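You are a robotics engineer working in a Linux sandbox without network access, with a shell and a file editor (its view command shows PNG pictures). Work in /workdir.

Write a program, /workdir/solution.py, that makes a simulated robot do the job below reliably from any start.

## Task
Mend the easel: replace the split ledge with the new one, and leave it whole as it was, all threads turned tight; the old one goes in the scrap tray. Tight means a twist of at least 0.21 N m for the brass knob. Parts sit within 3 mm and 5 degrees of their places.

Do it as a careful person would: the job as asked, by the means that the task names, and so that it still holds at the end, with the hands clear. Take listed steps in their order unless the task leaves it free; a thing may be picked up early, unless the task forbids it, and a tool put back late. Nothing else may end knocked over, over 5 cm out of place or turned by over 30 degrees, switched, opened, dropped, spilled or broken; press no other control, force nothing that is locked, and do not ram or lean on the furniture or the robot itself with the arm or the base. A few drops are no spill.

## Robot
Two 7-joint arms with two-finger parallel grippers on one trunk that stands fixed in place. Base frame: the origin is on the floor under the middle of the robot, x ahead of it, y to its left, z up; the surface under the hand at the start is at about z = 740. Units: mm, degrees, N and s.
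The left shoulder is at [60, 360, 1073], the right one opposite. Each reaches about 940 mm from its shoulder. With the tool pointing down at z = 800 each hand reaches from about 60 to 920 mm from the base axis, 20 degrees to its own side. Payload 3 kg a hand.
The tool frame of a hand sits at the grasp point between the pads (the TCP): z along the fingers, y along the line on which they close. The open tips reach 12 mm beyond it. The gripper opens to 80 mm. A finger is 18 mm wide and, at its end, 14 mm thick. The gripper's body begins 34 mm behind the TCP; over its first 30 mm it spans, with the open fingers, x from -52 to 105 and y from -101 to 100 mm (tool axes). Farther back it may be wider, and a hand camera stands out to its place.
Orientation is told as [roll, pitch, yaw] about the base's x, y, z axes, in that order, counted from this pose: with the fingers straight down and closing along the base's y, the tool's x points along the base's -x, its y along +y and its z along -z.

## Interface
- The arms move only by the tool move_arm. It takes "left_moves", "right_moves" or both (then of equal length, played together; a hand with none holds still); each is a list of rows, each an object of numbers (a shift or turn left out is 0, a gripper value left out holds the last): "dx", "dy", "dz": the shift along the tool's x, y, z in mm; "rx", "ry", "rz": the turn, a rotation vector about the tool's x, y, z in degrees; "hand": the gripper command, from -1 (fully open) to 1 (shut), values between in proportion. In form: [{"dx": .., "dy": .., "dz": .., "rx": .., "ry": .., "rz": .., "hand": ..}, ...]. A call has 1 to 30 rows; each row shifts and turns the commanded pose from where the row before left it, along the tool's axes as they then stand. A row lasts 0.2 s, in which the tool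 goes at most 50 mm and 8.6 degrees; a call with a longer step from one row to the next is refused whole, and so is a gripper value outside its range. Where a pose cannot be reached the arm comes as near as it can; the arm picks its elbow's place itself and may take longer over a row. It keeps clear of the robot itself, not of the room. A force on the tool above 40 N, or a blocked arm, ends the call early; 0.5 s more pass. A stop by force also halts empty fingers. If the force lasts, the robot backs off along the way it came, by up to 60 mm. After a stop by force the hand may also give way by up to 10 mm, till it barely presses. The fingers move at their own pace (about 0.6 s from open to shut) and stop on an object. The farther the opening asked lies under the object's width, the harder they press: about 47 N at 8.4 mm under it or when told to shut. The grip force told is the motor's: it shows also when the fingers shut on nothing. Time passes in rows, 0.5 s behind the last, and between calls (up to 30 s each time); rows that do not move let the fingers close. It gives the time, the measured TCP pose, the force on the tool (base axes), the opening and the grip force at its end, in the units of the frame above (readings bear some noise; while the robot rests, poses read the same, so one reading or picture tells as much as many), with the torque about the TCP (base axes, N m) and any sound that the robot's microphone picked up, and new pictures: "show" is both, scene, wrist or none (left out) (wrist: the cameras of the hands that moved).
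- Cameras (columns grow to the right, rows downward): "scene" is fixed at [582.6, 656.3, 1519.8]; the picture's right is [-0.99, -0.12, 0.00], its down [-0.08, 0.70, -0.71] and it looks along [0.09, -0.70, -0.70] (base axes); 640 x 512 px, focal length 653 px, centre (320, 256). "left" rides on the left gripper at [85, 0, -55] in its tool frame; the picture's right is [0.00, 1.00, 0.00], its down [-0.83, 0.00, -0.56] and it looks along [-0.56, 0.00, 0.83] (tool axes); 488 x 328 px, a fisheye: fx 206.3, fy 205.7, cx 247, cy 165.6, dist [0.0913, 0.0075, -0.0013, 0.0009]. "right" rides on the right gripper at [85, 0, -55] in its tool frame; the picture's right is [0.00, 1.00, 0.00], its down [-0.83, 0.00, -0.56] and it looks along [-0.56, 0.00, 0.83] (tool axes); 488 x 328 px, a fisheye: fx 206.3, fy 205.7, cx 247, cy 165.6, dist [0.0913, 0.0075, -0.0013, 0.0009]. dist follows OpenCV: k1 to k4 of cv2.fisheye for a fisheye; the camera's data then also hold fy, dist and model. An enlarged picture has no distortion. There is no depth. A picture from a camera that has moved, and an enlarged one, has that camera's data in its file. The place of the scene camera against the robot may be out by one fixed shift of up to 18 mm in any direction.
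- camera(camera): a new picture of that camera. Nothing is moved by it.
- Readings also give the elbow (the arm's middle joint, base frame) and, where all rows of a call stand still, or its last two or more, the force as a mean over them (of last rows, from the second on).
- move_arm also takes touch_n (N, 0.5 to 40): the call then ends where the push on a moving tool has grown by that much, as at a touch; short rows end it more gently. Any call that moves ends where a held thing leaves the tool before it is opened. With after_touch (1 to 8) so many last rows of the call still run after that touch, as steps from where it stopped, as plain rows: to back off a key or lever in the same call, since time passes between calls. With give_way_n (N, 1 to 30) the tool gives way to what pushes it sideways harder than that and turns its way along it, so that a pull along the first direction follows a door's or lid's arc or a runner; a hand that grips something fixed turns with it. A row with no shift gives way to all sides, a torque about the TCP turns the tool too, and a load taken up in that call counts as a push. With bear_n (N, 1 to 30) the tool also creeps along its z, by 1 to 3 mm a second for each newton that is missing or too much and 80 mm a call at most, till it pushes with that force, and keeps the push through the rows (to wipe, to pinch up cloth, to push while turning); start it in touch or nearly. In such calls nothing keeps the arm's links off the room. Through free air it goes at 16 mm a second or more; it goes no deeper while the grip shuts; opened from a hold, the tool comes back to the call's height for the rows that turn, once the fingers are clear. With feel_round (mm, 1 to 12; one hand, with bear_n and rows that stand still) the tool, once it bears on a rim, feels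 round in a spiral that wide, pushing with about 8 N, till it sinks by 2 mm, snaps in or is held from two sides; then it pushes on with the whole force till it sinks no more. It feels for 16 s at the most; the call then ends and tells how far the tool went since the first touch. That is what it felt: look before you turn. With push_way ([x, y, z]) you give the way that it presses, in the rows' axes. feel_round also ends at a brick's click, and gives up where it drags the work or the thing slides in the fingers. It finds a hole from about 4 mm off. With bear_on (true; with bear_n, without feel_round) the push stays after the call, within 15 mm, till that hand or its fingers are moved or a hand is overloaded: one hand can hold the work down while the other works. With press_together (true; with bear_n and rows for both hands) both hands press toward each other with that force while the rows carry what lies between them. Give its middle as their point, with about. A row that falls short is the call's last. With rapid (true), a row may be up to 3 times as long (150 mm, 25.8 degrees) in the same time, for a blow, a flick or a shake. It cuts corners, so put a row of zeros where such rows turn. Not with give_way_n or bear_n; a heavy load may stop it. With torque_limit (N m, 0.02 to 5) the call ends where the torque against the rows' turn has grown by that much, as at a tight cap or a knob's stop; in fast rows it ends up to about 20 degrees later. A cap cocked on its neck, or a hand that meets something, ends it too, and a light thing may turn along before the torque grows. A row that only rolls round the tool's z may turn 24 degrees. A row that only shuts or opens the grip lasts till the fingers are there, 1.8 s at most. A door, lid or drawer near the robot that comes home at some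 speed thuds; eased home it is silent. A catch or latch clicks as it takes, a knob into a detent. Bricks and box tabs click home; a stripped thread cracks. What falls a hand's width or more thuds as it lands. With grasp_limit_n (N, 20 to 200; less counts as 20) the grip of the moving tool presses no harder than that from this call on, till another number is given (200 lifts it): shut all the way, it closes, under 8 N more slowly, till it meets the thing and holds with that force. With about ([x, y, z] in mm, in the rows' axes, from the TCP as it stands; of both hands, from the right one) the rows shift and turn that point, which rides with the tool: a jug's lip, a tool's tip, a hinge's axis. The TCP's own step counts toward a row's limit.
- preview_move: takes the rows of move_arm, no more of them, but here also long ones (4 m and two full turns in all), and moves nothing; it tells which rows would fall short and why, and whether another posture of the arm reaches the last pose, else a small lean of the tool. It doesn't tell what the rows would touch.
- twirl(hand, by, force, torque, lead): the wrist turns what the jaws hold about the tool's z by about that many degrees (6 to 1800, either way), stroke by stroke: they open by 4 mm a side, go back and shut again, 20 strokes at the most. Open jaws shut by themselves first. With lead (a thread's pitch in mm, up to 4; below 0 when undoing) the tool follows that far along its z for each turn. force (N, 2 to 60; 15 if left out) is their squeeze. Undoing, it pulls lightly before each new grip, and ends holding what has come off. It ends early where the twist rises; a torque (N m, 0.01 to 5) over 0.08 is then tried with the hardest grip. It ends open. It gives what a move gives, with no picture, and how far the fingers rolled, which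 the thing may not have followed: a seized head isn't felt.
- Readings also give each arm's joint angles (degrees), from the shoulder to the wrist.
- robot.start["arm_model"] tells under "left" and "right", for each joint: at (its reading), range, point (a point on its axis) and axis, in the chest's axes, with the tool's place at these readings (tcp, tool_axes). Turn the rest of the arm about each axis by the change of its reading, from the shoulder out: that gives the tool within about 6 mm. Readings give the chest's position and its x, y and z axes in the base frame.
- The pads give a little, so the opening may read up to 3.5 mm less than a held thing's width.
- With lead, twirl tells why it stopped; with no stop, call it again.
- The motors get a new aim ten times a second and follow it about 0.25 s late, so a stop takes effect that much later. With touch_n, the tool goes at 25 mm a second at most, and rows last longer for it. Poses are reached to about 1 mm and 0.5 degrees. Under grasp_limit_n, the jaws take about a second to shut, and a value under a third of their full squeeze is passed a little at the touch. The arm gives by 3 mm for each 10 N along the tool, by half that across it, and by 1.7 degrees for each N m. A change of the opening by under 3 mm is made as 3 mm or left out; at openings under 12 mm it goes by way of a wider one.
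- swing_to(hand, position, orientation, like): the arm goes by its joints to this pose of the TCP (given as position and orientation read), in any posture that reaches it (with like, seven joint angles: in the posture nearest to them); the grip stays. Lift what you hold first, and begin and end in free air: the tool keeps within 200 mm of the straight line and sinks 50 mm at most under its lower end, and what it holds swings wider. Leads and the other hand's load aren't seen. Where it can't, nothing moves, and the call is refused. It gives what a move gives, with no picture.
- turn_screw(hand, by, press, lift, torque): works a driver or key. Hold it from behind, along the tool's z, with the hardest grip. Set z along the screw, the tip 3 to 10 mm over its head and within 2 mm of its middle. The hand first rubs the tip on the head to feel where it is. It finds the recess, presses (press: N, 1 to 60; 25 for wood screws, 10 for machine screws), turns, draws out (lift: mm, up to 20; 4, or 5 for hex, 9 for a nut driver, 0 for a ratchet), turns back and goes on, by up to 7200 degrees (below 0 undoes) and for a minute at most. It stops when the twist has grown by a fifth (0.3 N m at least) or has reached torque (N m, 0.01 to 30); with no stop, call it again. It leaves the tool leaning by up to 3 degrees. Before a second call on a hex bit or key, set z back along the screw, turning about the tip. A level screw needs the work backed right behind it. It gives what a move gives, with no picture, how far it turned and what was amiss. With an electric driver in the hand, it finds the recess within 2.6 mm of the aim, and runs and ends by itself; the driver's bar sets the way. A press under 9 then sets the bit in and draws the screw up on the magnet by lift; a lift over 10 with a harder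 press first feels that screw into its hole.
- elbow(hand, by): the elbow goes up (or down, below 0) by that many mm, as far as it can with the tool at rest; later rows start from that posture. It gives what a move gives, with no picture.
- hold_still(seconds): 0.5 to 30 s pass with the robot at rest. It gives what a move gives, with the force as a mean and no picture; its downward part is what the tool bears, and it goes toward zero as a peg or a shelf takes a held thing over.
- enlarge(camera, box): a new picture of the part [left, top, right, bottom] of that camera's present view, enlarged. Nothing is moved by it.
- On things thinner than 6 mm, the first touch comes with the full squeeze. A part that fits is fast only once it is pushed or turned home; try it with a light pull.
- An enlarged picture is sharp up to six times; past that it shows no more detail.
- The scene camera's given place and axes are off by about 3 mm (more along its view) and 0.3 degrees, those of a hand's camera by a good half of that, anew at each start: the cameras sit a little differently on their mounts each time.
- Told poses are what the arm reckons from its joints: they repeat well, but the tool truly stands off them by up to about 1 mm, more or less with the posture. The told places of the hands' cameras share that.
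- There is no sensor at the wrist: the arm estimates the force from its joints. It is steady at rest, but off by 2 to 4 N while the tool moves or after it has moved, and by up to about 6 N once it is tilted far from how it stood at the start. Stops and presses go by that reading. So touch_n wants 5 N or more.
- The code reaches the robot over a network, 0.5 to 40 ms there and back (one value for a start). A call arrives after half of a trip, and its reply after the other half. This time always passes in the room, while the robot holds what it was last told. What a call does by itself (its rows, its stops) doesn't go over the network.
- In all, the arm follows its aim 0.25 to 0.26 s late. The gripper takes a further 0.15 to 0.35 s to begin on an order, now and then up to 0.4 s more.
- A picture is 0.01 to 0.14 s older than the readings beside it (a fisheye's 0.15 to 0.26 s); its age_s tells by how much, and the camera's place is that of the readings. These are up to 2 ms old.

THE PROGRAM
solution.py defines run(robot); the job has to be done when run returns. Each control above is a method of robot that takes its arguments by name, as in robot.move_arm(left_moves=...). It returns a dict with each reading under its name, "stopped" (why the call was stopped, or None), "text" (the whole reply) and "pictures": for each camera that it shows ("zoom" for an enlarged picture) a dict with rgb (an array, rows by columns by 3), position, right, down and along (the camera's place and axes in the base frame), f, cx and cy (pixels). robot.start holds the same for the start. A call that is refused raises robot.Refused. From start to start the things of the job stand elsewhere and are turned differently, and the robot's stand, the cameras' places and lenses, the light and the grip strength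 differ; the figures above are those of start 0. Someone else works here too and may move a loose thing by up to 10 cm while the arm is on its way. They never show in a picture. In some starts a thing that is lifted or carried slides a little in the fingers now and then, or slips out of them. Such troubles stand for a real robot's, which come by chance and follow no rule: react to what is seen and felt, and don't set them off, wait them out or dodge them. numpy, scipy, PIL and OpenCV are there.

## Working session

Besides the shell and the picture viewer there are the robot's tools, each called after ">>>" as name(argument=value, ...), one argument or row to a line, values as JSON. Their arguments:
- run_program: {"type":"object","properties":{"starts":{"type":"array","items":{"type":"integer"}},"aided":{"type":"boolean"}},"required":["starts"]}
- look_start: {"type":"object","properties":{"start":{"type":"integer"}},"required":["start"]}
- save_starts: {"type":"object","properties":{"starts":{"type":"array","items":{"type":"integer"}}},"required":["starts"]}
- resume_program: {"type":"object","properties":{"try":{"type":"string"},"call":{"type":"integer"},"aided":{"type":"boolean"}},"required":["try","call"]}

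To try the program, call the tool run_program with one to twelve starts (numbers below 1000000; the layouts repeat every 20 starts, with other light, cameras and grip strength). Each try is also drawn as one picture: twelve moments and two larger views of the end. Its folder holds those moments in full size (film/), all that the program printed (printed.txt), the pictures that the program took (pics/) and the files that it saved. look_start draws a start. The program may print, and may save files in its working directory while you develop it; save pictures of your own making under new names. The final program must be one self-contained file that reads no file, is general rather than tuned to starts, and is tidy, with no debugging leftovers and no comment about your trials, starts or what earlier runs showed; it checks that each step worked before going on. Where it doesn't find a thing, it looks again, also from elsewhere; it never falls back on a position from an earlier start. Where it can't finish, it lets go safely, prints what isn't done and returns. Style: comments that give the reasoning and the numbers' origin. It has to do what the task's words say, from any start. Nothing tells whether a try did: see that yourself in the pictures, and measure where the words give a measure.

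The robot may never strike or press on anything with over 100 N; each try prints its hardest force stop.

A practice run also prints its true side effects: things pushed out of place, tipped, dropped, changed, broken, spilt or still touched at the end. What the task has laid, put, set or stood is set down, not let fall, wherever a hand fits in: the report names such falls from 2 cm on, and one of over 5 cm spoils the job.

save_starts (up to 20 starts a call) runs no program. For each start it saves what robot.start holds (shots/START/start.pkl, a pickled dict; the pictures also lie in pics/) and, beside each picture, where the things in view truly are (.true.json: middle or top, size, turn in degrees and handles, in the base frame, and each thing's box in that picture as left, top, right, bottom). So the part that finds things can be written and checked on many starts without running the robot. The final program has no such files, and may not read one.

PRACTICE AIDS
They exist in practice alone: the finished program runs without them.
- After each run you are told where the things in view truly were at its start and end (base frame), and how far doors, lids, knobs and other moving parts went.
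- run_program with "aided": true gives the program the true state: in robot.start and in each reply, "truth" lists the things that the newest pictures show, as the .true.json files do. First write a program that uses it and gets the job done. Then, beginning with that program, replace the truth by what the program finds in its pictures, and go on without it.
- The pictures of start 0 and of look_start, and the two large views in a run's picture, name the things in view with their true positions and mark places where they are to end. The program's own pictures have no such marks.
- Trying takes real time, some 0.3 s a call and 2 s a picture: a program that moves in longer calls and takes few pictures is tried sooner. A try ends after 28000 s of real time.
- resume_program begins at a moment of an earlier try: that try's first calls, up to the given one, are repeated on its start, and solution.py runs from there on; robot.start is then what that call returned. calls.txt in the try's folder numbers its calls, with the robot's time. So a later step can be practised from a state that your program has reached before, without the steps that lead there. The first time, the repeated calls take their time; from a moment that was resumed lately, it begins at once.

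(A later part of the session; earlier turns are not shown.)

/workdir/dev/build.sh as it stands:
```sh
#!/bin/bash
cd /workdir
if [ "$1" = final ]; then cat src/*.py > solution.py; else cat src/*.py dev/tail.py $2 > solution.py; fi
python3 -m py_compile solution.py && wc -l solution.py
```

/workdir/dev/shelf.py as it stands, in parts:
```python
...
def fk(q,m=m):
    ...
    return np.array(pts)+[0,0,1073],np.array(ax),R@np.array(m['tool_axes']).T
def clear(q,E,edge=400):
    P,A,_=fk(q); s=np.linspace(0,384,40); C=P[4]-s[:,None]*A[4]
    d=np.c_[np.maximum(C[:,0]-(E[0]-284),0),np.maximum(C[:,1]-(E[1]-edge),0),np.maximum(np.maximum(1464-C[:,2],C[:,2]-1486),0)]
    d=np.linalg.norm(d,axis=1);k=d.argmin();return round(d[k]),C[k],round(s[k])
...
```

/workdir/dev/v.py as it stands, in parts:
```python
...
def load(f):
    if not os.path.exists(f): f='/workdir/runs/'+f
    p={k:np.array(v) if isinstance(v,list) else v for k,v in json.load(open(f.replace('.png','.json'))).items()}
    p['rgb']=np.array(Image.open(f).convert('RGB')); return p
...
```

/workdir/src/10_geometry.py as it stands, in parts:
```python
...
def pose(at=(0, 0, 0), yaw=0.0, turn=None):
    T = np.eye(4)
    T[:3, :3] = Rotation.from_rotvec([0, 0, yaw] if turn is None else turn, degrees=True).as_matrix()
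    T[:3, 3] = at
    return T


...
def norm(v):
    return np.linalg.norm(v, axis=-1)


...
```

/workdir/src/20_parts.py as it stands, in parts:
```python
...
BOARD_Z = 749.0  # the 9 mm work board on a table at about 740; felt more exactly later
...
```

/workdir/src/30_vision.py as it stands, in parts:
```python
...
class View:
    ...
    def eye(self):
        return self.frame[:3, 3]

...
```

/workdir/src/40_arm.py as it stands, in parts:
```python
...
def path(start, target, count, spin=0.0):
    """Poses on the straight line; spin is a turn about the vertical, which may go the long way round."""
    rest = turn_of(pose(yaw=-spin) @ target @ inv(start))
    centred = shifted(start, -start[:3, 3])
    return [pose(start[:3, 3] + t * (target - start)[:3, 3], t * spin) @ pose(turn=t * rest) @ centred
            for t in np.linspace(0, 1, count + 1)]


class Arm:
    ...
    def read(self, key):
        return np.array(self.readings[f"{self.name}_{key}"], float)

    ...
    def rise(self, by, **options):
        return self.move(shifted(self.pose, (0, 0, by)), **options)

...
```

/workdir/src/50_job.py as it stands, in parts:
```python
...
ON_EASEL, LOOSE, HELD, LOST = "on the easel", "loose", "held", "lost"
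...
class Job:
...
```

>>> run_program(
  starts=[2,18,9,11],
  aided=true,
)

```text
start 2: the program ran to its end; ended at 53 s after 22 calls; force stops 0; side effects: none; picture: runs/018_start2/film.png
truly, at the start (base frame, mm): new ledge middle [582.0, 265.0, 760.0], turned -30.0 degrees; little canvas middle [552.0, 35.0, 844.0], turned -90.0 degrees; canvas holder middle [561.0, 35.0, 892.0], turned -90.0 degrees; crown bar middle [572.0, 35.0, 927.0], turned -90.0 degrees; brass knob middle [572.0, 90.0, 945.0], turned -90.0 degrees; brass knob middle [572.0, -20.0, 945.0], turned -90.0 degrees; split ledge middle [561.0, 35.0, 796.0], turned -90.0 degrees; easel scrap top [467.0, -200.0, 753.0], turned -90.0 degrees; scrap tray middle [467.0, -200.0, 763.0], turned -90.0 degrees; leaflet middle [868.0, -21.0, 873.0], turned -81.0 degrees
truly, at the end (base frame, mm): new ledge middle [582.0, 265.0, 760.0], turned -30.0 degrees; little canvas middle [552.0, 35.0, 844.0], turned -90.0 degrees; canvas holder middle [561.0, 35.0, 892.0], turned -90.0 degrees; crown bar middle [572.0, 35.0, 927.0], turned -90.0 degrees; brass knob middle [572.0, 90.0, 945.0], turned -90.0 degrees; brass knob middle [572.0, -20.0, 945.0], turned -90.0 degrees; split ledge middle [561.0, 35.0, 796.0], turned -90.0 degrees; easel scrap top [467.0, -200.0, 753.0], turned -90.0 degrees; scrap tray middle [467.0, -200.0, 763.0], turned -90.0 degrees; easel foot middle [567.0, 35.0, 845.0], turned -90.0 degrees; repair job board middle [527.0, 35.0, 744.0], turned -90.0 degrees
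start 572.0 35.0 [627.0, -229.0, 1129.0] [38.8, 4.3, -26.6, 105.1, 2.0, 71.0, 11.6] [159.0, -328.0, 1383.0]
down 572.0 35.0 [627.0, -229.0, 1020.0] [37.3, 9.5, -25.3, 115.3, 4.9, 56.2, 9.6] [181.0, -312.0, 1372.0]
rest 572.0 35.0 [471.0, -265.0, 889.0] [34.3, -1.5, -21.4, 152.2, -1.6, 29.1, -75.8] [134.0, -346.0, 1391.0]
easel 572.0 35.0 [571.0, 36.0, 1019.0] [45.6, 19.8, -9.0, 99.8, 3.7, 60.7, -54.6] [198.0, -238.0, 1343.0]
at0,0,270,180 572.0 35.0 [572.0, 35.0, 1019.0] [36.1, 19.6, 1.8, 99.9, -0.8, 60.3, -142.1] [207.0, -250.0, 1343.0]
at0,0,270,0 572.0 35.0 [572.0, 35.0, 1020.0] [56.5, 21.0, -21.5, 99.5, 9.0, 61.3, 32.2] [187.0, -223.0, 1341.0]
at-20,-8,245,90 572.0 35.0 [552.0, 26.0, 994.0] [48.0, 17.7, -10.6, 106.9, 3.5, 55.4, -54.5] [187.0, -241.0, 1349.0]
at-100,-180,245,90 572.0 35.0 [472.0, -144.0, 994.0] [42.0, -8.4, -14.3, 140.2, -2.3, 48.1, -60.6] [98.0, -353.0, 1397.0]
at-100,-180,140,90 572.0 35.0 [472.0, -146.0, 889.0] [41.3, 4.5, -13.6, 144.3, 1.7, 31.5, -63.7] [152.0, -305.0, 1382.0]
at-100,-235,140,90 572.0 35.0 [472.0, -200.0, 889.0] [37.6, 1.5, -16.2, 148.4, 0.5, 30.3, -69.0] [143.0, -325.0, 1387.0]
at-100,-300,140,90 572.0 35.0 [471.0, -265.0, 888.0] [32.8, -1.5, -20.0, 152.4, -0.4, 28.6, -76.9] [134.0, -346.0, 1391.0]
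easel 572.0 35.0 [573.0, 34.0, 1017.0] [44.8, 20.0, -8.2, 99.8, 3.3, 60.5, -54.4] [200.0, -238.0, 1342.0]
at0,0,270,180 572.0 35.0 [572.0, 35.0, 1019.0] [35.4, 19.7, 2.5, 99.6, -1.3, 60.8, -141.9] [208.0, -250.0, 1343.0]
at0,0,270,0 572.0 35.0 [572.0, 35.0, 1020.0] [56.4, 20.9, -21.3, 99.6, 8.5, 61.1, 32.6] [187.0, -223.0, 1341.0]
at-20,-8,245,90 572.0 35.0 [552.0, 27.0, 995.0] [47.8, 17.7, -10.4, 106.8, 3.8, 55.6, -54.3] [188.0, -242.0, 1349.0]
swung 572.0 35.0 [552.0, 27.0, 995.0] [12.9, 19.6, 27.7, 106.6, -10.7, 56.2, -44.8] [222.0, -284.0, 1346.0]
at-100,-180,245,90 572.0 35.0 [472.0, -145.0, 994.0] [3.6, -9.0, 23.7, 140.4, 5.2, 47.7, -66.3] [83.0, -325.0, 1397.0]
at-100,-180,140,90 572.0 35.0 [472.0, -146.0, 889.0] [3.3, 4.9, 23.8, 144.3, -4.5, 31.3, -59.1] [160.0, -321.0, 1381.0]
at-100,-235,140,90 572.0 35.0 [472.0, -200.0, 889.0] [-0.2, 1.5, 21.3, 148.5, -0.9, 30.1, -68.2] [145.0, -330.0, 1387.0]
at-100,-300,140,90 572.0 35.0 [473.0, -266.0, 889.0] [-4.1, -1.3, 17.1, 151.9, 1.0, 29.4, -77.9] [133.0, -341.0, 1391.0]

start 18: the program ran to its end; ended at 53 s after 22 calls; force stops 0; side effects: none; picture: runs/018_start18/film.png
truly, at the start (base frame, mm): new ledge middle [610.0, 190.0, 760.0], turned -20.0 degrees; little canvas middle [603.0, -15.0, 844.0], turned -90.0 degrees; canvas holder middle [611.0, -15.0, 892.0], turned -90.0 degrees; crown bar middle [622.0, -15.0, 927.0], turned -90.0 degrees; brass knob middle [622.0, 40.0, 945.0], turned -90.0 degrees; brass knob middle [622.0, -70.0, 945.0], turned -90.0 degrees; split ledge middle [611.0, -15.0, 796.0], turned -90.0 degrees; easel scrap top [517.0, -250.0, 753.0], turned -90.0 degrees; scrap tray middle [517.0, -250.0, 763.0], turned -90.0 degrees; easel foot middle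 [617.0, -15.0, 845.0], turned -90.0 degrees
truly, at the end (base frame, mm): new ledge middle [610.0, 190.0, 760.0], turned -20.0 degrees; little canvas middle [603.0, -15.0, 844.0], turned -90.0 degrees; canvas holder middle [611.0, -15.0, 892.0], turned -90.0 degrees; crown bar middle [622.0, -15.0, 927.0], turned -90.0 degrees; brass knob middle [622.0, 40.0, 945.0], turned -90.0 degrees; brass knob middle [622.0, -70.0, 945.0], turned -90.0 degrees; split ledge middle [611.0, -15.0, 796.0], turned -90.0 degrees; easel scrap top [517.0, -250.0, 753.0], turned -90.0 degrees; scrap tray middle [517.0, -250.0, 763.0], turned -90.0 degrees; easel foot middle [617.0, -15.0, 845.0], turned -90.0 degrees; repair job board middle [577.0, -15.0, 744.0], turned -90.0 degrees
start 622.0 -15.0 [437.0, -211.0, 1143.0] [14.6, -27.7, 5.9, 135.7, 3.0, 71.9, 19.0] [-14.0, -370.0, 1391.0]
down 622.0 -15.0 [437.0, -211.0, 1019.0] [14.5, -21.1, 7.1, 148.9, 3.3, 52.1, 19.1] [21.0, -360.0, 1397.0]
rest 622.0 -15.0 [522.0, -316.0, 890.0] [13.9, 4.4, -8.3, 144.4, 1.4, 31.2, -85.6] [166.0, -346.0, 1382.0]
easel 622.0 -15.0 [622.0, -15.0, 1018.0] [27.2, 22.2, 5.0, 96.3, -2.2, 61.8, -57.1] [231.0, -264.0, 1335.0]
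at0,0,270,180 622.0 -15.0 [623.0, -15.0, 1019.0] [18.2, 22.6, 15.4, 96.3, -6.7, 61.9, -144.4] [238.0, -278.0, 1334.0]
at0,0,270,0 622.0 -15.0 [622.0, -15.0, 1019.0] [38.9, 22.0, -8.4, 96.5, 3.6, 61.5, 29.4] [219.0, -248.0, 1335.0]
at-20,-8,245,90 622.0 -15.0 [602.0, -22.0, 994.0] [27.9, 19.9, 4.5, 103.3, -1.9, 57.1, -57.0] [220.0, -268.0, 1342.0]
at-100,-180,245,90 622.0 -15.0 [521.0, -195.0, 994.0] [19.6, -4.1, 0.1, 135.7, 0.0, 48.5, -70.2] [116.0, -340.0, 1394.0]
at-100,-180,140,90 622.0 -15.0 [522.0, -195.0, 889.0] [19.2, 8.0, 0.4, 139.1, -0.3, 33.1, -70.1] [179.0, -318.0, 1374.0]
at-100,-235,140,90 622.0 -15.0 [522.0, -250.0, 889.0] [15.2, 5.8, -1.8, 142.4, 0.8, 31.5, -77.1] [171.0, -333.0, 1379.0]
at-100,-300,140,90 622.0 -15.0 [522.0, -315.0, 889.0] [10.7, 4.5, -5.0, 144.3, 0.6, 31.5, -84.9] [166.0, -347.0, 1382.0]
easel 622.0 -15.0 [621.0, -14.0, 1019.0] [28.1, 21.8, 4.2, 96.7, -2.1, 61.5, -57.0] [228.0, -263.0, 1336.0]
at0,0,270,180 622.0 -15.0 [623.0, -16.0, 1020.0] [16.4, 22.8, 17.3, 96.2, -7.3, 62.1, -144.1] [240.0, -281.0, 1334.0]
at0,0,270,0 622.0 -15.0 [621.0, -14.0, 1020.0] [37.3, 21.9, -6.6, 96.5, 2.9, 61.7, 29.7] [220.0, -250.0, 1336.0]
at-20,-8,245,90 622.0 -15.0 [603.0, -23.0, 994.0] [26.4, 19.8, 6.0, 103.4, -2.7, 56.9, -56.3] [221.0, -270.0, 1342.0]
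swung 622.0 -15.0 [603.0, -23.0, 994.0] [7.1, 22.0, 27.8, 103.2, -12.5, 57.7, -49.9] [240.0, -299.0, 1339.0]
at-100,-180,245,90 622.0 -15.0 [522.0, -195.0, 994.0] [-4.8, -4.3, 24.3, 135.5, 2.4, 48.4, -72.0] [114.0, -330.0, 1394.0]
at-100,-180,140,90 622.0 -15.0 [522.0, -195.0, 888.0] [-4.1, 8.9, 23.1, 139.0, -5.6, 33.2, -66.8] [186.0, -336.0, 1373.0]
at-100,-235,140,90 622.0 -15.0 [522.0, -250.0, 890.0] [-7.9, 6.2, 20.9, 142.4, -4.1, 31.8, -73.5] [173.0, -346.0, 1379.0]
at-100,-300,140,90 622.0 -15.0 [522.0, -315.0, 889.0] [-12.3, 4.7, 17.6, 144.3, -2.7, 31.1, -82.4] [167.0, -358.0, 1382.0]

start 9: the program ran to its end; ended at 53 s after 22 calls; force stops 0; side effects: none; picture: runs/018_start9/film.png
truly, at the start (base frame, mm): new ledge middle [623.0, 250.0, 760.0], turned -45.0 degrees; little canvas middle [503.0, 35.0, 844.0], turned -90.0 degrees; canvas holder middle [511.0, 35.0, 892.0], turned -90.0 degrees; crown bar middle [522.0, 35.0, 927.0], turned -90.0 degrees; brass knob middle [522.0, 90.0, 945.0], turned -90.0 degrees; brass knob middle [522.0, -20.0, 945.0], turned -90.0 degrees; split ledge middle [511.0, 35.0, 796.0], turned -90.0 degrees; easel scrap top [417.0, -200.0, 753.0], turned -90.0 degrees; scrap tray middle [417.0, -200.0, 763.0], turned -90.0 degrees; easel foot middle [517.0, 35.0, 845.0], turned -90.0 degrees; repair job board middle [477.0, 35.0, 744.0], turned -90.0 degrees
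truly, at the end (base frame, mm): new ledge middle [623.0, 250.0, 760.0], turned -45.0 degrees; little canvas middle [503.0, 35.0, 844.0], turned -90.0 degrees; canvas holder middle [511.0, 35.0, 892.0], turned -90.0 degrees; crown bar middle [522.0, 35.0, 927.0], turned -90.0 degrees; brass knob middle [522.0, 90.0, 945.0], turned -90.0 degrees; brass knob middle [522.0, -20.0, 945.0], turned -90.0 degrees; split ledge middle [511.0, 35.0, 796.0], turned -90.0 degrees; easel scrap top [417.0, -200.0, 753.0], turned -90.0 degrees; scrap tray middle [417.0, -200.0, 763.0], turned -90.0 degrees; easel foot middle [517.0, 35.0, 845.0], turned -90.0 degrees; repair job board middle [477.0, 35.0, 744.0], turned -90.0 degrees
start 522.0 35.0 [396.0, -107.0, 1149.0] [-6.6, -31.8, 36.2, 131.8, 18.7, 75.5, 20.4] [-44.0, -299.0, 1377.0]
down 522.0 35.0 [396.0, -107.0, 1020.0] [-6.3, -24.5, 42.3, 145.5, 19.9, 54.8, 21.5] [-9.0, -297.0, 1386.0]
rest 522.0 35.0 [422.0, -265.0, 888.0] [-1.1, -8.7, 16.9, 160.7, 6.0, 27.9, -79.7] [91.0, -337.0, 1397.0]
easel 522.0 35.0 [522.0, 36.0, 1018.0] [11.1, 15.2, 31.8, 109.4, -9.8, 58.0, -42.6] [199.0, -288.0, 1360.0]
at0,0,270,180 522.0 35.0 [523.0, 35.0, 1019.0] [-1.4, 18.1, 45.4, 108.9, -14.8, 59.1, -130.0] [214.0, -305.0, 1355.0]
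at0,0,270,0 522.0 35.0 [523.0, 34.0, 1019.0] [19.1, 14.0, 22.8, 109.4, -6.1, 57.7, 44.5] [191.0, -281.0, 1361.0]
at-20,-8,245,90 522.0 35.0 [502.0, 27.0, 994.0] [10.6, 13.1, 32.0, 115.7, -8.6, 53.2, -42.9] [189.0, -291.0, 1365.0]
at-100,-180,245,90 522.0 35.0 [422.0, -144.0, 994.0] [3.4, -17.5, 27.6, 147.9, 10.5, 48.3, -67.1] [32.0, -323.0, 1396.0]
at-100,-180,140,90 522.0 35.0 [422.0, -145.0, 889.0] [1.2, -1.8, 29.8, 152.4, 2.3, 29.2, -61.0] [121.0, -318.0, 1391.0]
at-100,-235,140,90 522.0 35.0 [422.0, -199.0, 889.0] [-1.0, -5.7, 25.9, 156.9, 4.7, 28.3, -69.3] [103.0, -325.0, 1395.0]
at-100,-300,140,90 522.0 35.0 [422.0, -265.0, 889.0] [-3.5, -9.0, 19.5, 160.7, 7.1, 28.0, -80.7] [89.0, -334.0, 1397.0]
easel 522.0 35.0 [523.0, 35.0, 1018.0] [9.6, 15.6, 33.3, 109.1, -10.2, 58.1, -42.6] [202.0, -290.0, 1359.0]
at0,0,270,180 522.0 35.0 [522.0, 35.0, 1020.0] [-2.4, 18.3, 46.7, 109.1, -15.7, 59.1, -129.0] [215.0, -306.0, 1355.0]
at0,0,270,0 522.0 35.0 [522.0, 35.0, 1020.0] [18.4, 14.0, 23.6, 109.4, -6.3, 57.8, 44.8] [192.0, -281.0, 1361.0]
at-20,-8,245,90 522.0 35.0 [502.0, 27.0, 995.0] [9.9, 13.5, 32.8, 115.3, -9.2, 53.9, -42.6] [192.0, -292.0, 1364.0]
swung 522.0 35.0 [502.0, 27.0, 995.0] [9.9, 13.6, 32.8, 115.3, -9.1, 53.9, -42.6] [192.0, -292.0, 1364.0]
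at-100,-180,245,90 522.0 35.0 [422.0, -145.0, 994.0] [2.9, -17.7, 28.0, 148.0, 11.0, 48.1, -67.7] [31.0, -323.0, 1396.0]
at-100,-180,140,90 522.0 35.0 [422.0, -146.0, 889.0] [0.6, -1.9, 30.4, 152.4, 1.9, 29.1, -60.8] [121.0, -318.0, 1391.0]
at-100,-235,140,90 522.0 35.0 [422.0, -200.0, 889.0] [-1.4, -5.8, 26.3, 156.9, 5.4, 28.3, -70.1] [103.0, -325.0, 1395.0]
at-100,-300,140,90 522.0 35.0 [421.0, -265.0, 889.0] [-4.1, -9.1, 20.3, 160.9, 6.9, 27.8, -80.2] [88.0, -333.0, 1397.0]

start 11: the program ran to its end; ended at 53 s after 22 calls; force stops 0; side effects: none; picture: runs/018_start11/film.png
truly, at the start (base frame, mm): new ledge middle [741.0, 216.0, 760.0], turned 23.0 degrees; little canvas middle [703.0, 35.0, 844.0], turned -90.0 degrees; canvas holder middle [711.0, 35.0, 892.0], turned -90.0 degrees; crown bar middle [722.0, 35.0, 927.0], turned -90.0 degrees; brass knob middle [722.0, 90.0, 945.0], turned -90.0 degrees; brass knob middle [722.0, -20.0, 945.0], turned -90.0 degrees; split ledge middle [711.0, 35.0, 796.0], turned -90.0 degrees; easel scrap top [617.0, -200.0, 753.0], turned -90.0 degrees; scrap tray middle [617.0, -200.0, 763.0], turned -90.0 degrees
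truly, at the end (base frame, mm): new ledge middle [741.0, 216.0, 760.0], turned 23.0 degrees; little canvas middle [703.0, 35.0, 844.0], turned -90.0 degrees; canvas holder middle [711.0, 35.0, 892.0], turned -90.0 degrees; crown bar middle [722.0, 35.0, 927.0], turned -90.0 degrees; brass knob middle [722.0, 90.0, 945.0], turned -90.0 degrees; brass knob middle [722.0, -20.0, 945.0], turned -90.0 degrees; split ledge middle [711.0, 35.0, 796.0], turned -90.0 degrees; easel scrap top [617.0, -200.0, 753.0], turned -90.0 degrees; scrap tray middle [617.0, -200.0, 763.0], turned -90.0 degrees; easel foot middle [717.0, 35.0, 845.0], turned -90.0 degrees; repair job board middle [677.0, 35.0, 744.0], turned -90.0 degrees
start 722.0 35.0 [448.0, -185.0, 1135.0] [-22.7, -31.9, 39.6, 132.8, 20.5, 73.8, 6.4] [-24.0, -268.0, 1375.0]
down 722.0 35.0 [448.0, -186.0, 1020.0] [-23.6, -25.1, 46.6, 144.7, 22.0, 55.2, 7.1] [8.0, -272.0, 1383.0]
rest 722.0 35.0 [622.0, -265.0, 889.0] [-30.5, 24.7, 40.7, 121.9, -24.1, 41.6, -63.9] [250.0, -409.0, 1334.0]
easel 722.0 35.0 [722.0, 35.0, 1018.0] [11.8, 53.4, 38.1, 52.7, -30.0, 81.9, -48.5] [336.0, -251.0, 1209.0]
at0,0,270,180 722.0 35.0 [722.0, 35.0, 1020.0] [8.1, 55.9, 46.9, 52.5, -37.5, 83.6, -136.3] [342.0, -259.0, 1203.0]
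at0,0,270,0 722.0 35.0 [722.0, 35.0, 1018.0] [17.5, 50.7, 25.6, 53.0, -19.6, 80.1, 38.2] [327.0, -238.0, 1216.0]
at-20,-8,245,90 722.0 35.0 [702.0, 27.0, 994.0] [6.8, 48.7, 39.7, 66.4, -29.9, 74.9, -46.1] [331.0, -275.0, 1234.0]
at-100,-180,245,90 722.0 35.0 [622.0, -145.0, 993.0] [-25.2, 20.5, 49.7, 111.9, -18.7, 55.9, -56.7] [232.0, -371.0, 1350.0]
at-100,-180,140,90 722.0 35.0 [622.0, -145.0, 888.0] [-18.9, 30.5, 41.8, 114.6, -28.2, 45.4, -50.2] [280.0, -377.0, 1314.0]
at-100,-235,140,90 722.0 35.0 [622.0, -200.0, 890.0] [-26.3, 28.0, 43.4, 118.7, -28.0, 43.6, -55.6] [265.0, -398.0, 1324.0]
at-100,-300,140,90 722.0 35.0 [622.0, -265.0, 889.0] [-32.9, 25.4, 43.1, 122.1, -26.2, 41.7, -62.7] [250.0, -416.0, 1333.0]
easel 722.0 35.0 [724.0, 34.0, 1019.0] [11.4, 54.1, 39.2, 51.9, -31.1, 82.5, -48.5] [337.0, -251.0, 1207.0]
at0,0,270,180 722.0 35.0 [722.0, 35.0, 1019.0] [6.9, 57.6, 50.8, 51.9, -41.0, 84.7, -135.2] [345.0, -261.0, 1198.0]
at0,0,270,0 722.0 35.0 [722.0, 35.0, 1019.0] [16.9, 50.7, 26.8, 53.1, -20.7, 80.1, 38.4] [328.0, -240.0, 1216.0]
at-20,-8,245,90 722.0 35.0 [703.0, 27.0, 994.0] [5.1, 49.9, 42.9, 66.2, -32.7, 75.5, -44.6] [334.0, -279.0, 1230.0]
swung 722.0 35.0 [703.0, 27.0, 994.0] [7.3, 48.4, 38.7, 66.4, -29.2, 74.5, -45.9] [330.0, -273.0, 1235.0]
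at-100,-180,245,90 722.0 35.0 [622.0, -146.0, 994.0] [-21.6, 18.9, 45.5, 112.2, -16.5, 55.3, -58.4] [227.0, -363.0, 1353.0]
at-100,-180,140,90 722.0 35.0 [622.0, -144.0, 888.0] [-15.7, 29.2, 38.5, 114.8, -25.9, 44.5, -51.6] [277.0, -368.0, 1317.0]
at-100,-235,140,90 722.0 35.0 [622.0, -200.0, 889.0] [-21.9, 26.3, 38.7, 118.8, -23.8, 42.7, -58.1] [263.0, -386.0, 1328.0]
at-100,-300,140,90 722.0 35.0 [622.0, -265.0, 889.0] [-28.2, 23.8, 38.2, 122.1, -22.1, 41.1, -65.7] [249.0, -403.0, 1336.0]
```

```bash
cd /workdir; cat > dev/shelf2.py <<'E'
from shelf import *
DOWN=np.diag([-1.,1,-1])
def goal(yaw): return Rot.from_euler('z',yaw,degrees=True).as_matrix()@DOWN
def step(q,at,R):
    for _ in range(4):
        P,A,Rq=fk(q); J=np.vstack([np.cross(A,P[7]-P[:7]).T,300*A.T])
        e=np.r_[at-P[7],300*Rot.from_matrix(R@Rq.T).as_rotvec()]
        q=q+np.degrees(np.linalg.pinv(J)@e)
    return q
def move(q,at,yaw0,yaw,E,n=14):
    a=fk(q)[0][7];worst=1e9
    for t in np.linspace(0,1,n)[1:]:
        q=step(q,a+t*(np.array(at)-a),goal(yaw0+t*(yaw-yaw0)));worst=min(worst,clear(q,E)[0])
    return q,worst
def swing(q,like):
    P,A,R=fk(q);at=P[7]
    for _ in range(60):
        P,A,Rq=fk(q); J=np.vstack([np.cross(A,P[7]-P[:7]).T,300*A.T]);n=np.linalg.svd(J)[2][-1]
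        q=step(q+n*np.clip(n@(like-q),-4,4),at,R)
    return q
ES=[(672,35),(672,35),(572,35),(672,35),(722,-15),(472,-15),(572,-15),(522,35),(672,35),(522,35),(572,-15),(722,35),(622,35),(672,-15),(522,35),(572,35),(522,35),(622,35),(622,-15),(622,35)]
if __name__=='__main__':
    print('unblocked',clear([42.0,-8.4,-14.3,140.2,-2.3,48.1,-60.6],(572,35)),clear([34.3,-1.5,-21.4,152.2,-1.6,29.1,-75.8],(572,35)))
    q=np.array([48.0,17.7,-10.6,106.9,3.5,55.4,-54.5]); print('check',move(q,(472,-144,994),90,90,(572,35)),'blocked',move(q,(477,-172,1042),90,90,(572,35)))
    for s in range(20):
        E=ES[s];q0=np.array(pickle.load(open(f'/workdir/shots/{s}/start.pkl','rb'))['right_joint angles']);out=[]
        a=fk(q0)[0][7]
        q0,w1=move(q0,(a[0],a[1],1020),0,0,E);q0,w2=move(q0,(E[0]-100,E[1]-300,1020),0,90,E);q0,w3=move(q0,(E[0]-100,E[1]-300,889),90,90,E)
        q0,w4=move(q0,(E[0]-100,E[1]-300,975),90,90,E);q0,w5=move(q0,(E[0],E[1],1020),90,90,E)
        for q3 in (None,25,-60,-90):
            q=q0.copy()
            if q3 is not None: like=q.copy();like[0]+=q[2]-q3;like[2]=q3;q=swing(q,like)
            qs=q.copy();W=[]
            for x,y,z in (-20,-8,245),(-100,-180,245),(-100,-180,140),(-100,-235,30),(-100,-300,140):
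                q,w=move(q,(E[0]+x,E[1]+y,749+z),90,90,E);W.append(w)
            out.append(f'{q3}: {min(W)} {qs[:3]}->{q[:3]}')
        print(s,E,'first',w1,w2,w3,w4,w5,'|',' | '.join(out))
E
cd dev; python3 shelf2.py
```

```text
unblocked (36, array([ 148., -329., 1459.]), 384) (48, array([ 204., -331., 1431.]), 384)
check (array([ 43.,  -8., -16., 140.,  -3.,  48., -60.]), 35) blocked (array([ 42., -14., -17., 138.,  -5.,  55., -62.]), 3)
0 (672, 35) first 112 33 30 30 32 | None: 48 [ 9. 40. 34.]->[-25.  15.  34.] | 25: 54 [14. 39. 27.]->[-15.  13.  25.] | -60: 120 [ 60.  42. -40.]->[ 61.  19. -49.] | -90: 194 [ 67.  48. -54.]->[ 75.  28. -64.]
1 (672, 35) first 75 31 31 34 39 | None: 56 [18. 37. 21.]->[-8. 13. 19.] | 25: 55 [16. 38. 24.]->[-12.  13.  22.] | -60: 124 [ 61.  43. -41.]->[ 63.  19. -51.] | -90: 205 [ 68.  49. -55.]->[ 76.  29. -65.]
2 (572, 35) first 47 2 5 10 9 | None: 28 [ 53.  20. -18.]->[ 42.  -1. -30.] | 25: 52 [18. 21. 22.]->[-3. -1. 16.] | -60: 14 [ 81.  28. -51.]->[ 92.  -7. -81.] | -90: 121 [ 89.  36. -63.]->[110.  11. -94.]
3 (672, 35) first 109 33 30 30 32 | None: 48 [10. 40. 33.]->[-24.  15.  34.] | 25: 54 [14. 38. 27.]->[-15.  13.  25.] | -60: 120 [ 60.  42. -40.]->[ 61.  19. -50.] | -90: 195 [ 67.  48. -54.]->[ 75.  28. -64.]
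4 (722, -15) first 102 61 61 63 68 | None: 78 [15. 42. 19.]->[-12.  19.  16.] | 25: 74 [12. 42. 24.]->[-17.  19.  21.] | -60: 193 [ 52.  47. -40.]->[ 52.  26. -47.] | -90: 271 [ 59.  53. -54.]->[ 64.  36. -62.]
5 (472, -15) first 96 42 43 45 49 | None: 69 [23.  2. 17.]->[  5. -19.   4.] | 25: 87 [15.  2. 25.]->[ -3. -19.  14.] | -60: 21 [ 99.   3. -60.]->[ 144.   27. -125.] | -90: 26 [118.   8. -80.]->[ 52. -27. -55.]
6 (572, -15) first 84 55 56 60 67 | None: 78 [21. 15. 14.]->[ 3. -3.  4.] | 25: 82 [11. 16. 24.]->[-9. -3. 16.] | -60: 16 [ 79.  22. -50.]->[ 80.  -9. -76.] | -90: 56 [ 89.  29. -63.]->[ 114.    9. -105.]
7 (522, 35) first 45 6 8 14 21 | None: 47 [26. 13. 16.]->[ 9. -9.  6.] | 25: 57 [18. 14. 25.]->[-1. -9. 17.] | -60: 13 [ 88.  20. -51.]->[ 71. -16. -62.] | -90: 58 [ 98.  27. -64.]->[ 140.   15. -120.]
8 (672, 35) first 109 33 30 30 32 | None: 48 [10. 40. 34.]->[-24.  15.  34.] | 25: 54 [14. 39. 27.]->[-15.  13.  25.] | -60: 120 [ 60.  42. -40.]->[ 61.  19. -49.] | -90: 194 [ 67.  48. -54.]->[ 75.  28. -64.]
9 (522, 35) first 100 37 38 42 47 | None: 63 [13. 15. 29.]->[-6. -9. 22.] | 25: 58 [17. 14. 25.]->[-1. -9. 17.] | -60: 13 [ 87.  20. -51.]->[ 74. -18. -66.] | -90: 58 [ 97.  26. -64.]->[ 140.   15. -120.]
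10 (572, -15) first 61 12 15 25 35 | None: 65 [41. 15. -8.]->[ 26.  -3. -20.] | 25: 81 [12. 16. 24.]->[-8. -3. 15.] | -60: 18 [ 81.  22. -52.]->[ 74.  -7. -70.] | -90: 117 [ 90.  29. -65.]->[ 114.    9. -105.]
11 (722, 35) first 130 19 23 35 39 | None: 46 [14. 52. 34.]->[-27.  23.  37.] | 25: 52 [17. 51. 27.]->[-18.  21.  28.] | -60: 161 [ 49.  53. -35.]->[ 53.  26. -44.] | -90: 233 [ 54.  57. -50.]->[ 67.  35. -59.]
12 (622, 35) first 115 53 42 42 49 | None: 45 [ 7. 32. 36.]->[-25.   7.  35.] | 25: 49 [14. 29. 27.]->[-12.   6.  23.] | -60: 54 [ 69.  34. -43.]->[ 70.  10. -57.] | -90: 130 [ 77.  40. -56.]->[ 84.  17. -69.]
13 (672, -15) first 103 69 68 68 73 | None: 72 [13. 32. 21.]->[-12.  12.  17.] | 25: 69 [11. 32. 24.]->[-16.  12.  20.] | -60: 137 [ 61.  37. -43.]->[ 58.  18. -52.] | -90: 219 [ 69.  44. -56.]->[ 71.  27. -65.]
14 (522, 35) first 39 6 7 12 18 | None: 45 [27. 13. 14.]->[10. -9.  5.] | 25: 57 [18. 14. 25.]->[-1. -9. 17.] | -60: 13 [ 88.  20. -51.]->[ 71. -16. -61.] | -90: 58 [ 98.  27. -64.]->[ 140.   15. -120.]
15 (572, 35) first 49 0 2 7 13 | None: 43 [38. 20. -1.]->[ 24.  -1. -11.] | 25: 52 [17. 21. 23.]->[-4. -1. 17.] | -60: 13 [ 79.  28. -49.]->[ 91.  -6. -80.] | -90: 98 [ 88.  35. -62.]->[113.   8. -98.]
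16 (522, 35) first 107 52 53 56 60 | None: 71 [ 8. 16. 35.]->[-13. -10.  29.] | 25: 58 [17. 14. 25.]->[-2. -9. 18.] | -60: 13 [ 87.  19. -50.]->[ 74. -18. -66.] | -90: 58 [ 97.  26. -64.]->[ 140.   15. -120.]
17 (622, 35) first 91 44 41 41 45 | None: 48 [12. 30. 29.]->[-15.   6.  26.] | 25: 49 [14. 29. 26.]->[-11.   6.  22.] | -60: 53 [ 69.  34. -43.]->[ 71.  11. -58.] | -90: 139 [ 77.  41. -57.]->[ 84.  18. -70.]
18 (622, -15) first 58 45 47 55 64 | None: 88 [34. 22. -2.]->[ 18.   5. -12.] | 25: 75 [12. 23. 23.]->[-11.   5.  16.] | -60: 49 [ 72.  30. -48.]->[ 72.  11. -64.] | -90: 187 [ 80.  37. -61.]->[ 81.  17. -72.]
19 (622, 35) first 41 27 28 33 39 | None: 54 [22. 28. 16.]->[ 2.  6. 10.] | 25: 50 [16. 29. 24.]->[-8.  6. 20.] | -60: 52 [ 70.  35. -45.]->[ 73.  11. -59.] | -90: 155 [ 78.  41. -58.]->[ 86.  19. -71.]
```

```bash
cd /workdir; python3 - <<'E'
import pickle,numpy as np,cv2,sys
sys.path.insert(0,'dev')
from shelf2 import ES
from PIL import Image
for s in range(20):
    d=pickle.load(open(f'/workdir/shots/{s}/start.pkl','rb'));p=d['pictures']['scene'];E=ES[s]
    out=[]
    for P in [(E[0]-284,E[1]-400,1486),(E[0]-284,E[1]-595,1486),(E[0]-284,E[1]-595,1350)]:
        v=np.array(P)-p['position'];z=v@p['along'];out.append((320+p['f']*(v@p['right'])/z,256+p['f']*(v@p['down'])/z) if z>0 else (0,-9999))
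    print(s,np.round(out).tolist())
E
```

```text
0 [[604.0, -349.0], [577.0, -356.0], [551.0, -229.0]]
1 [[520.0, -110.0], [541.0, -75.0], [534.0, 4.0]]
2 [[515.0, -139.0], [537.0, -148.0], [525.0, -66.0]]
3 [[1256.0, 190.0], [1598.0, 85.0], [1245.0, 193.0]]
4 [[902.0, -293.0], [948.0, -292.0], [887.0, -150.0]]
5 [[1140.0, -68.0], [1362.0, -207.0], [1108.0, -33.0]]
6 [[489.0, -49.0], [517.0, -66.0], [508.0, -5.0]]
7 [[1088.0, 381.0], [1522.0, 435.0], [1150.0, 441.0]]
8 [[831.0, -259.0], [876.0, -252.0], [829.0, -116.0]]
9 [[567.0, -147.0], [590.0, -157.0], [574.0, -72.0]]
10 [[637.0, -315.0], [642.0, -327.0], [607.0, -198.0]]
11 [[542.0, -125.0], [588.0, -133.0], [572.0, -43.0]]
12 [[1120.0, 109.0], [1445.0, 27.0], [1155.0, 159.0]]
13 [[1245.0, 154.0], [1622.0, 83.0], [1256.0, 201.0]]
14 [[555.0, -134.0], [560.0, -151.0], [545.0, -68.0]]
15 [[779.0, -233.0], [814.0, -219.0], [774.0, -95.0]]
16 [[641.0, -92.0], [663.0, -106.0], [644.0, -26.0]]
17 [[1328.0, 400.0], [1842.0, 427.0], [1363.0, 464.0]]
18 [[602.0, 888.0], [1066.0, 1469.0], [786.0, 1104.0]]
19 [[442.0, 27.0], [460.0, 9.0], [455.0, 53.0]]
```

```bash
cd /workdir; cat > dev/x_shelf.py <<'E'
def run(robot):
    job = Job(robot); arm = job.right; left = job.left
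    job.home = job.easel = pose((572, 35, BOARD_Z)); job.new.place = LOST
    arm.rise(-100)
    arm.move(job.home @ pose((60, -300, 140), 0) @ DOWN)
    print(arm.read('joint angles').tolist(), arm.read('elbow'))
    for at, z in ((560, 60, 1250), (-0.4, -1, 0)), ((330, 20, 1300), (-0.1, -1, -0.2)), ((600, 0, 1480), (-0.6, -1, -0.5)):
        z = np.array(z) / norm(z); x = np.array([0, 0, -1.]); x = x - z * (x @ z); x /= norm(x)
        R = np.c_[x, np.cross(z, x), z] @ DOWN[:3, :3]
        try:
            robot.swing_to(hand='left', position=list(at), orientation=Rotation.from_matrix(R).as_euler('xyz', degrees=True).tolist())
        except robot.Refused as e: print(e); continue
        robot.hold_still(seconds=0.5)
        robot.enlarge(camera='left', box=[104, 20, 390, 306])
E
dev/build.sh dev dev/x_shelf.py
```

```text
1376 solution.py
```

>>> run_program(
  starts=[2],
  aided=true,
)

```text
start 2: the program ran to its end; ended at 11 s after 9 calls; force stops 0; side effects: none; picture: runs/019_start2/film.png
truly, at the start (base frame, mm): new ledge middle [582.0, 265.0, 760.0], turned -30.0 degrees; little canvas middle [552.0, 35.0, 844.0], turned -90.0 degrees; canvas holder middle [561.0, 35.0, 892.0], turned -90.0 degrees; crown bar middle [572.0, 35.0, 927.0], turned -90.0 degrees; brass knob middle [572.0, 90.0, 945.0], turned -90.0 degrees; brass knob middle [572.0, -20.0, 945.0], turned -90.0 degrees; split ledge middle [561.0, 35.0, 796.0], turned -90.0 degrees; easel scrap top [467.0, -200.0, 753.0], turned -90.0 degrees; scrap tray middle [467.0, -200.0, 763.0], turned -90.0 degrees; leaflet middle [868.0, -21.0, 873.0], turned -81.0 degrees
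truly, at the end (base frame, mm): new ledge middle [582.0, 265.0, 760.0], turned -30.0 degrees; little canvas middle [552.0, 35.0, 844.0], turned -90.0 degrees; canvas holder middle [561.0, 35.0, 892.0], turned -90.0 degrees; crown bar middle [572.0, 35.0, 927.0], turned -90.0 degrees; brass knob middle [572.0, 90.0, 945.0], turned -90.0 degrees; brass knob middle [572.0, -20.0, 945.0], turned -90.0 degrees; split ledge middle [561.0, 35.0, 796.0], turned -90.0 degrees; easel scrap top [467.0, -200.0, 753.0], turned -90.0 degrees; scrap tray middle [467.0, -200.0, 763.0], turned -90.0 degrees; easel foot middle [567.0, 35.0, 845.0], turned -90.0 degrees; leaflet middle [868.0, -21.0, 873.0], turned -81.0 degrees; repair job board middle [527.0, 35.0, 744.0], turned -90.0 degrees
[31.5, 21.8, -22.4, 120.4, 12.7, 40.0, 0.7] [ 236.9 -289.1 1338. ]
<frozen runpy>:88: UserWarning: Gimbal lock detected. Setting third angle to zero since it is not possible to uniquely determine all angles.
it found no way there; nothing moved
```

```bash
cd /workdir; ls runs/019_start2/pics; python3 - <<'E'
import glob,numpy as np
from PIL import Image
fs=sorted(glob.glob('/workdir/runs/019_start2/pics/*zoom*.png'))
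ims=[np.array(Image.open(f).convert('RGB')) for f in fs];print([i.shape for i in ims])
Image.fromarray(np.hstack(ims)).save('/workdir/dev/m.png')
E
```

```text
000_left.json
000_left.png
000_right.json
000_right.png
000_scene.json
000_scene.png
006_zoom.json
006_zoom.png
009_zoom.json
009_zoom.png
[(488, 488, 3), (488, 488, 3)]
```

View /workdir/dev/m.png

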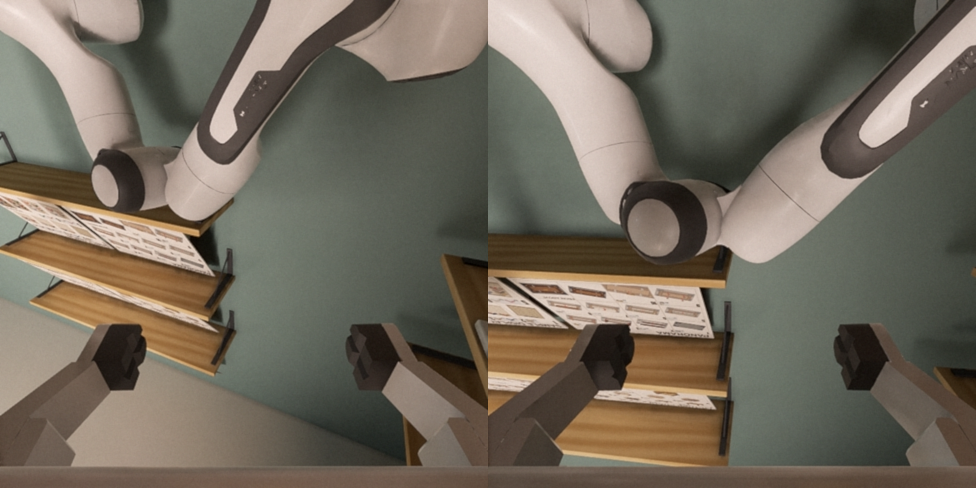

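```bash
cd /workdir; python3 - <<'E'
import numpy as np,cv2
from PIL import Image
a=np.array(Image.open('runs/019_start2/pics/006_zoom.png').convert('RGB'))[170:270,160:260]
b=np.array(Image.open('runs/019_start2/pics/009_zoom.png').convert('RGB'))[220:320,190:290]
Image.fromarray(cv2.resize(np.hstack([a,b]),None,fx=6,fy=6,interpolation=cv2.INTER_CUBIC)).save('dev/m.png')
E
```

```text
(no output)
```

View /workdir/dev/m.png

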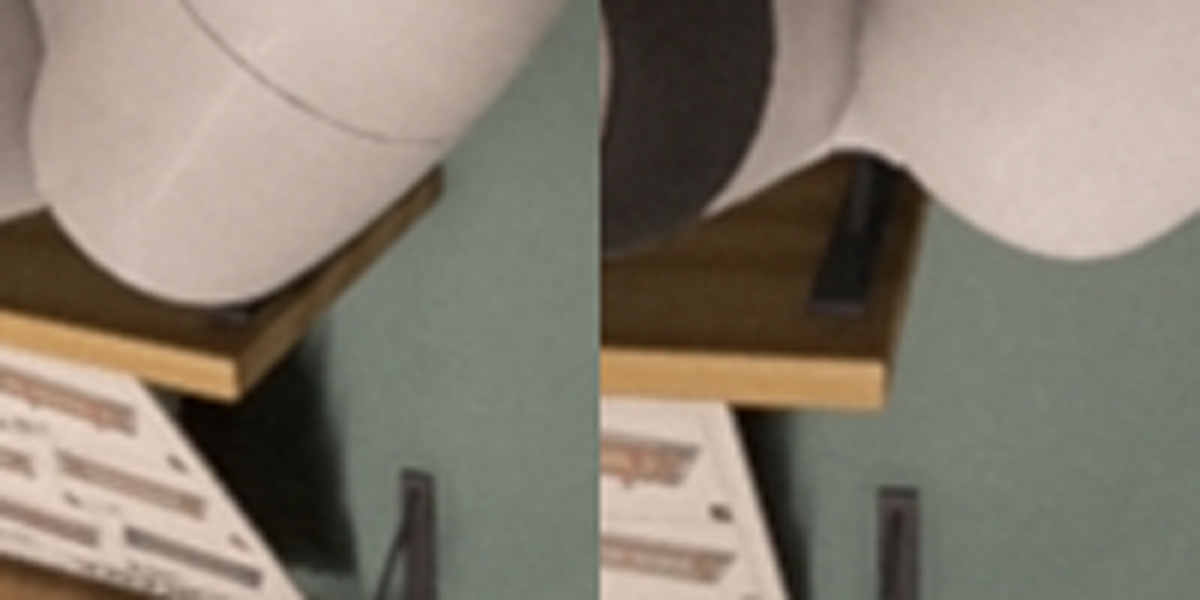

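```bash
cd /workdir; python3 - <<'E'
import numpy as np,json,pickle
np.set_printoptions(precision=0,suppress=True)
A=json.load(open('runs/019_start2/pics/006_zoom.json'));B=json.load(open('runs/019_start2/pics/009_zoom.json'))
S=dict(pickle.load(open('shots/19/start.pkl','rb'))['pictures']['scene']);S['position']=S['position']-(50,0,0)
def ray(p,u,v):
    r=np.array(p['along'])+np.array(p['right'])*(u-p['cx'])/p['f']+np.array(p['down'])*(v-p['cy'])/p['f'];return np.array(p['position']),r/np.linalg.norm(r)
def tri(*rs):
    M=sum(np.eye(3)-np.outer(d,d) for o,d in rs);b=sum((np.eye(3)-np.outer(d,d))@o for o,d in rs);x=np.linalg.solve(M,b)
    return x,[np.linalg.norm(np.cross(x-o,d)).round(1) for o,d in rs]
print('bottom',tri(ray(A,160+236/6,170+362/6),ray(B,190+285/6,220+362/6),ray(S,442,34.5)))
print('top',tri(ray(A,160+238/6,170+402/6),ray(B,190+285/6,220+408/6),ray(S,442,27.5)))
print('back',tri(ray(A,160+442/6,170+203/6),ray(S,459.5,9.5)))
E
```

```text
bottom (array([ 284., -346., 1475.]), [np.float64(4.5), np.float64(2.0), np.float64(3.8)])
top (array([ 285., -346., 1493.]), [np.float64(3.5), np.float64(2.2), np.float64(1.9)])
back (array([ 286., -543., 1492.]), [np.float64(2.7), np.float64(2.7)])
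```

```bash
cd /workdir/dev; python3 - <<'E'
import re
s=open('shelf.py').read()
a=s.index('def clear');b=s.index('def ik')
s=s[:a]+'''def clear(q,E,s0=40,r=55):
    P,A,_=fk(q); s=np.linspace(0,384-s0,40); C=P[4]-s[:,None]*A[4]
    C=np.vstack([C,P[3]+60*A[3],P[3]-60*A[3]])
    d=np.c_[np.maximum(C[:,0]-(E[0]-287),0),np.maximum(C[:,1]-(E[1]-381),0),np.maximum(np.maximum(1475-C[:,2],C[:,2]-1493),0)]
    d=np.linalg.norm(d,axis=1)-r;k=d.argmin();return round(d[k]),C[k],k
'''+s[b:]
open('shelf.py','w').write(s)
E
python3 - <<'E'
from shelf2 import *
B=[([-2.0,-34.1,18.6,138.9,10.7,74.3,-27.3],(672,35)),([0.4,-24.4,9.9,144.1,5.1,60.0,-83.2],(672,35)),([-15.9,-30.4,16.8,142.6,9.5,67.0,-79.2],(672,35)),([-9.4,-28.3,9.5,145.9,5.2,62.2,-93.4],(672,35)),([42,-14,-17,138,-5,55,-62],(572,35))]
U=[([42.0,-8.4,-14.3,140.2,-2.3,48.1,-60.6],(572,35)),([-7.5,-7.3,16.3,128.1,2.9,58.8,-83.0],(672,35)),([-9.7,-8.9,17.7,129.6,3.0,58.5,-83.5],(672,35))]
for s0 in (0,30,50,70,90):
    print(s0,'blocked',[(clear(q,E,s0)[0],int(clear(q,E,s0)[2])) for q,E in B],'free',[clear(q,E,s0)[0] for q,E in U],'starts',[clear(pickle.load(open(f'/workdir/shots/{s}/start.pkl','rb'))['right_joint angles'],ES[s],s0)[0] for s in range(20)])
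E
```

```text
0 blocked [(-15, 39), (-40, 39), (-8, 39), (-34, 39), (-46, 39)] free [-32, -40, -38] starts [22, 2, -25, 18, 17, 20, 11, -21, 20, 25, -14, 28, 22, 17, -29, -22, 24, 17, -17, -23]
30 blocked [(-6, 39), (-27, 39), (-5, 39), (-24, 39), (-29, 39)] free [-9, -27, -26] starts [22, 14, -15, 18, 17, 20, 19, -13, 20, 25, -4, 28, 22, 17, -19, -13, 24, 22, -6, -12]
50 blocked [(0, 39), (-17, 39), (-2, 39), (-16, 39), (-18, 39)] free [6, -17, -17] starts [22, 22, -8, 18, 17, 20, 25, -6, 20, 25, 4, 28, 22, 17, -11, -7, 24, 22, 2, -5]
70 blocked [(6, 39), (-7, 39), (2, 39), (-8, 39), (-6, 39)] free [21, -6, -7] starts [22, 25, 0, 18, 17, 20, 30, 7, 20, 25, 12, 28, 22, 17, 3, 0, 24, 22, 10, 3]
90 blocked [(12, 39), (3, 39), (7, 39), (1, 39), (7, 39)] free [25, 4, 3] starts [22, 25, 7, 18, 17, 20, 36, 23, 20, 25, 20, 28, 22, 17, 19, 6, 24, 22, 19, 10]
```

```bash
cd /workdir/dev; sed -i 's/s0=40,r=55/s0=78,r=55/' shelf.py; cat > shelf3.py <<'E'
from shelf2 import *
def trial(s,rx,q3,oz,first=1020,ry=-300):
    E=ES[s];q=np.array(pickle.load(open(f'/workdir/shots/{s}/start.pkl','rb'))['right_joint angles']);a=fk(q)[0][7];W=[clear(q,E)[0]]
    def go(x,y,z,y0=90,y1=90):
        nonlocal q
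        q,w=move(q,(E[0]+x,E[1]+y,749+z),y0,y1,E,8);W.append(w)
    q,w=move(q,(a[0],a[1],first),0,0,E,6);W.append(w)
    go(rx,ry,226,0,90);go(rx,ry,140);go(rx,ry,226);go(0,0,270)
    if q3 is not None: like=q.copy();like[0]+=q[2]-q3;like[2]=q3;q=swing(q,like)
    go(-20,-8,241);go(-100,-220,oz);go(-100,-235,30);go(-100,-235,100);go(rx,ry,140)
    return W
for rx,q3,oz in (-100,None,300),(-100,25,230),(40,25,230),(40,None,200):
    R=np.array([trial(s,rx,q3,oz) for s in range(20)]);print(rx,q3,oz,R.min(0),R.argmin(0))
E
python3 shelf3.py
```

```text
-100 None 300 [ 2  8 15 16 16 16 43 -3  9 23 18] [ 2 15  0 16  2  9  5  2  2  5 16]
-100 25 230 [ 2  8 15 16 16 16 43 17 17 22 17] [ 2 15  0 16  2  9  5  5  5  5  5]
40 25 230 [ 2  8 15 23 22 21 43 16 17 22 23] [ 2 15  1  5  5  5  5 16  5  5  5]
40 None 200 [ 2  8 15 23 22 21 43 15 16 22 23] [ 2 15  1  5  5  5  5  9 16  5  5]
```

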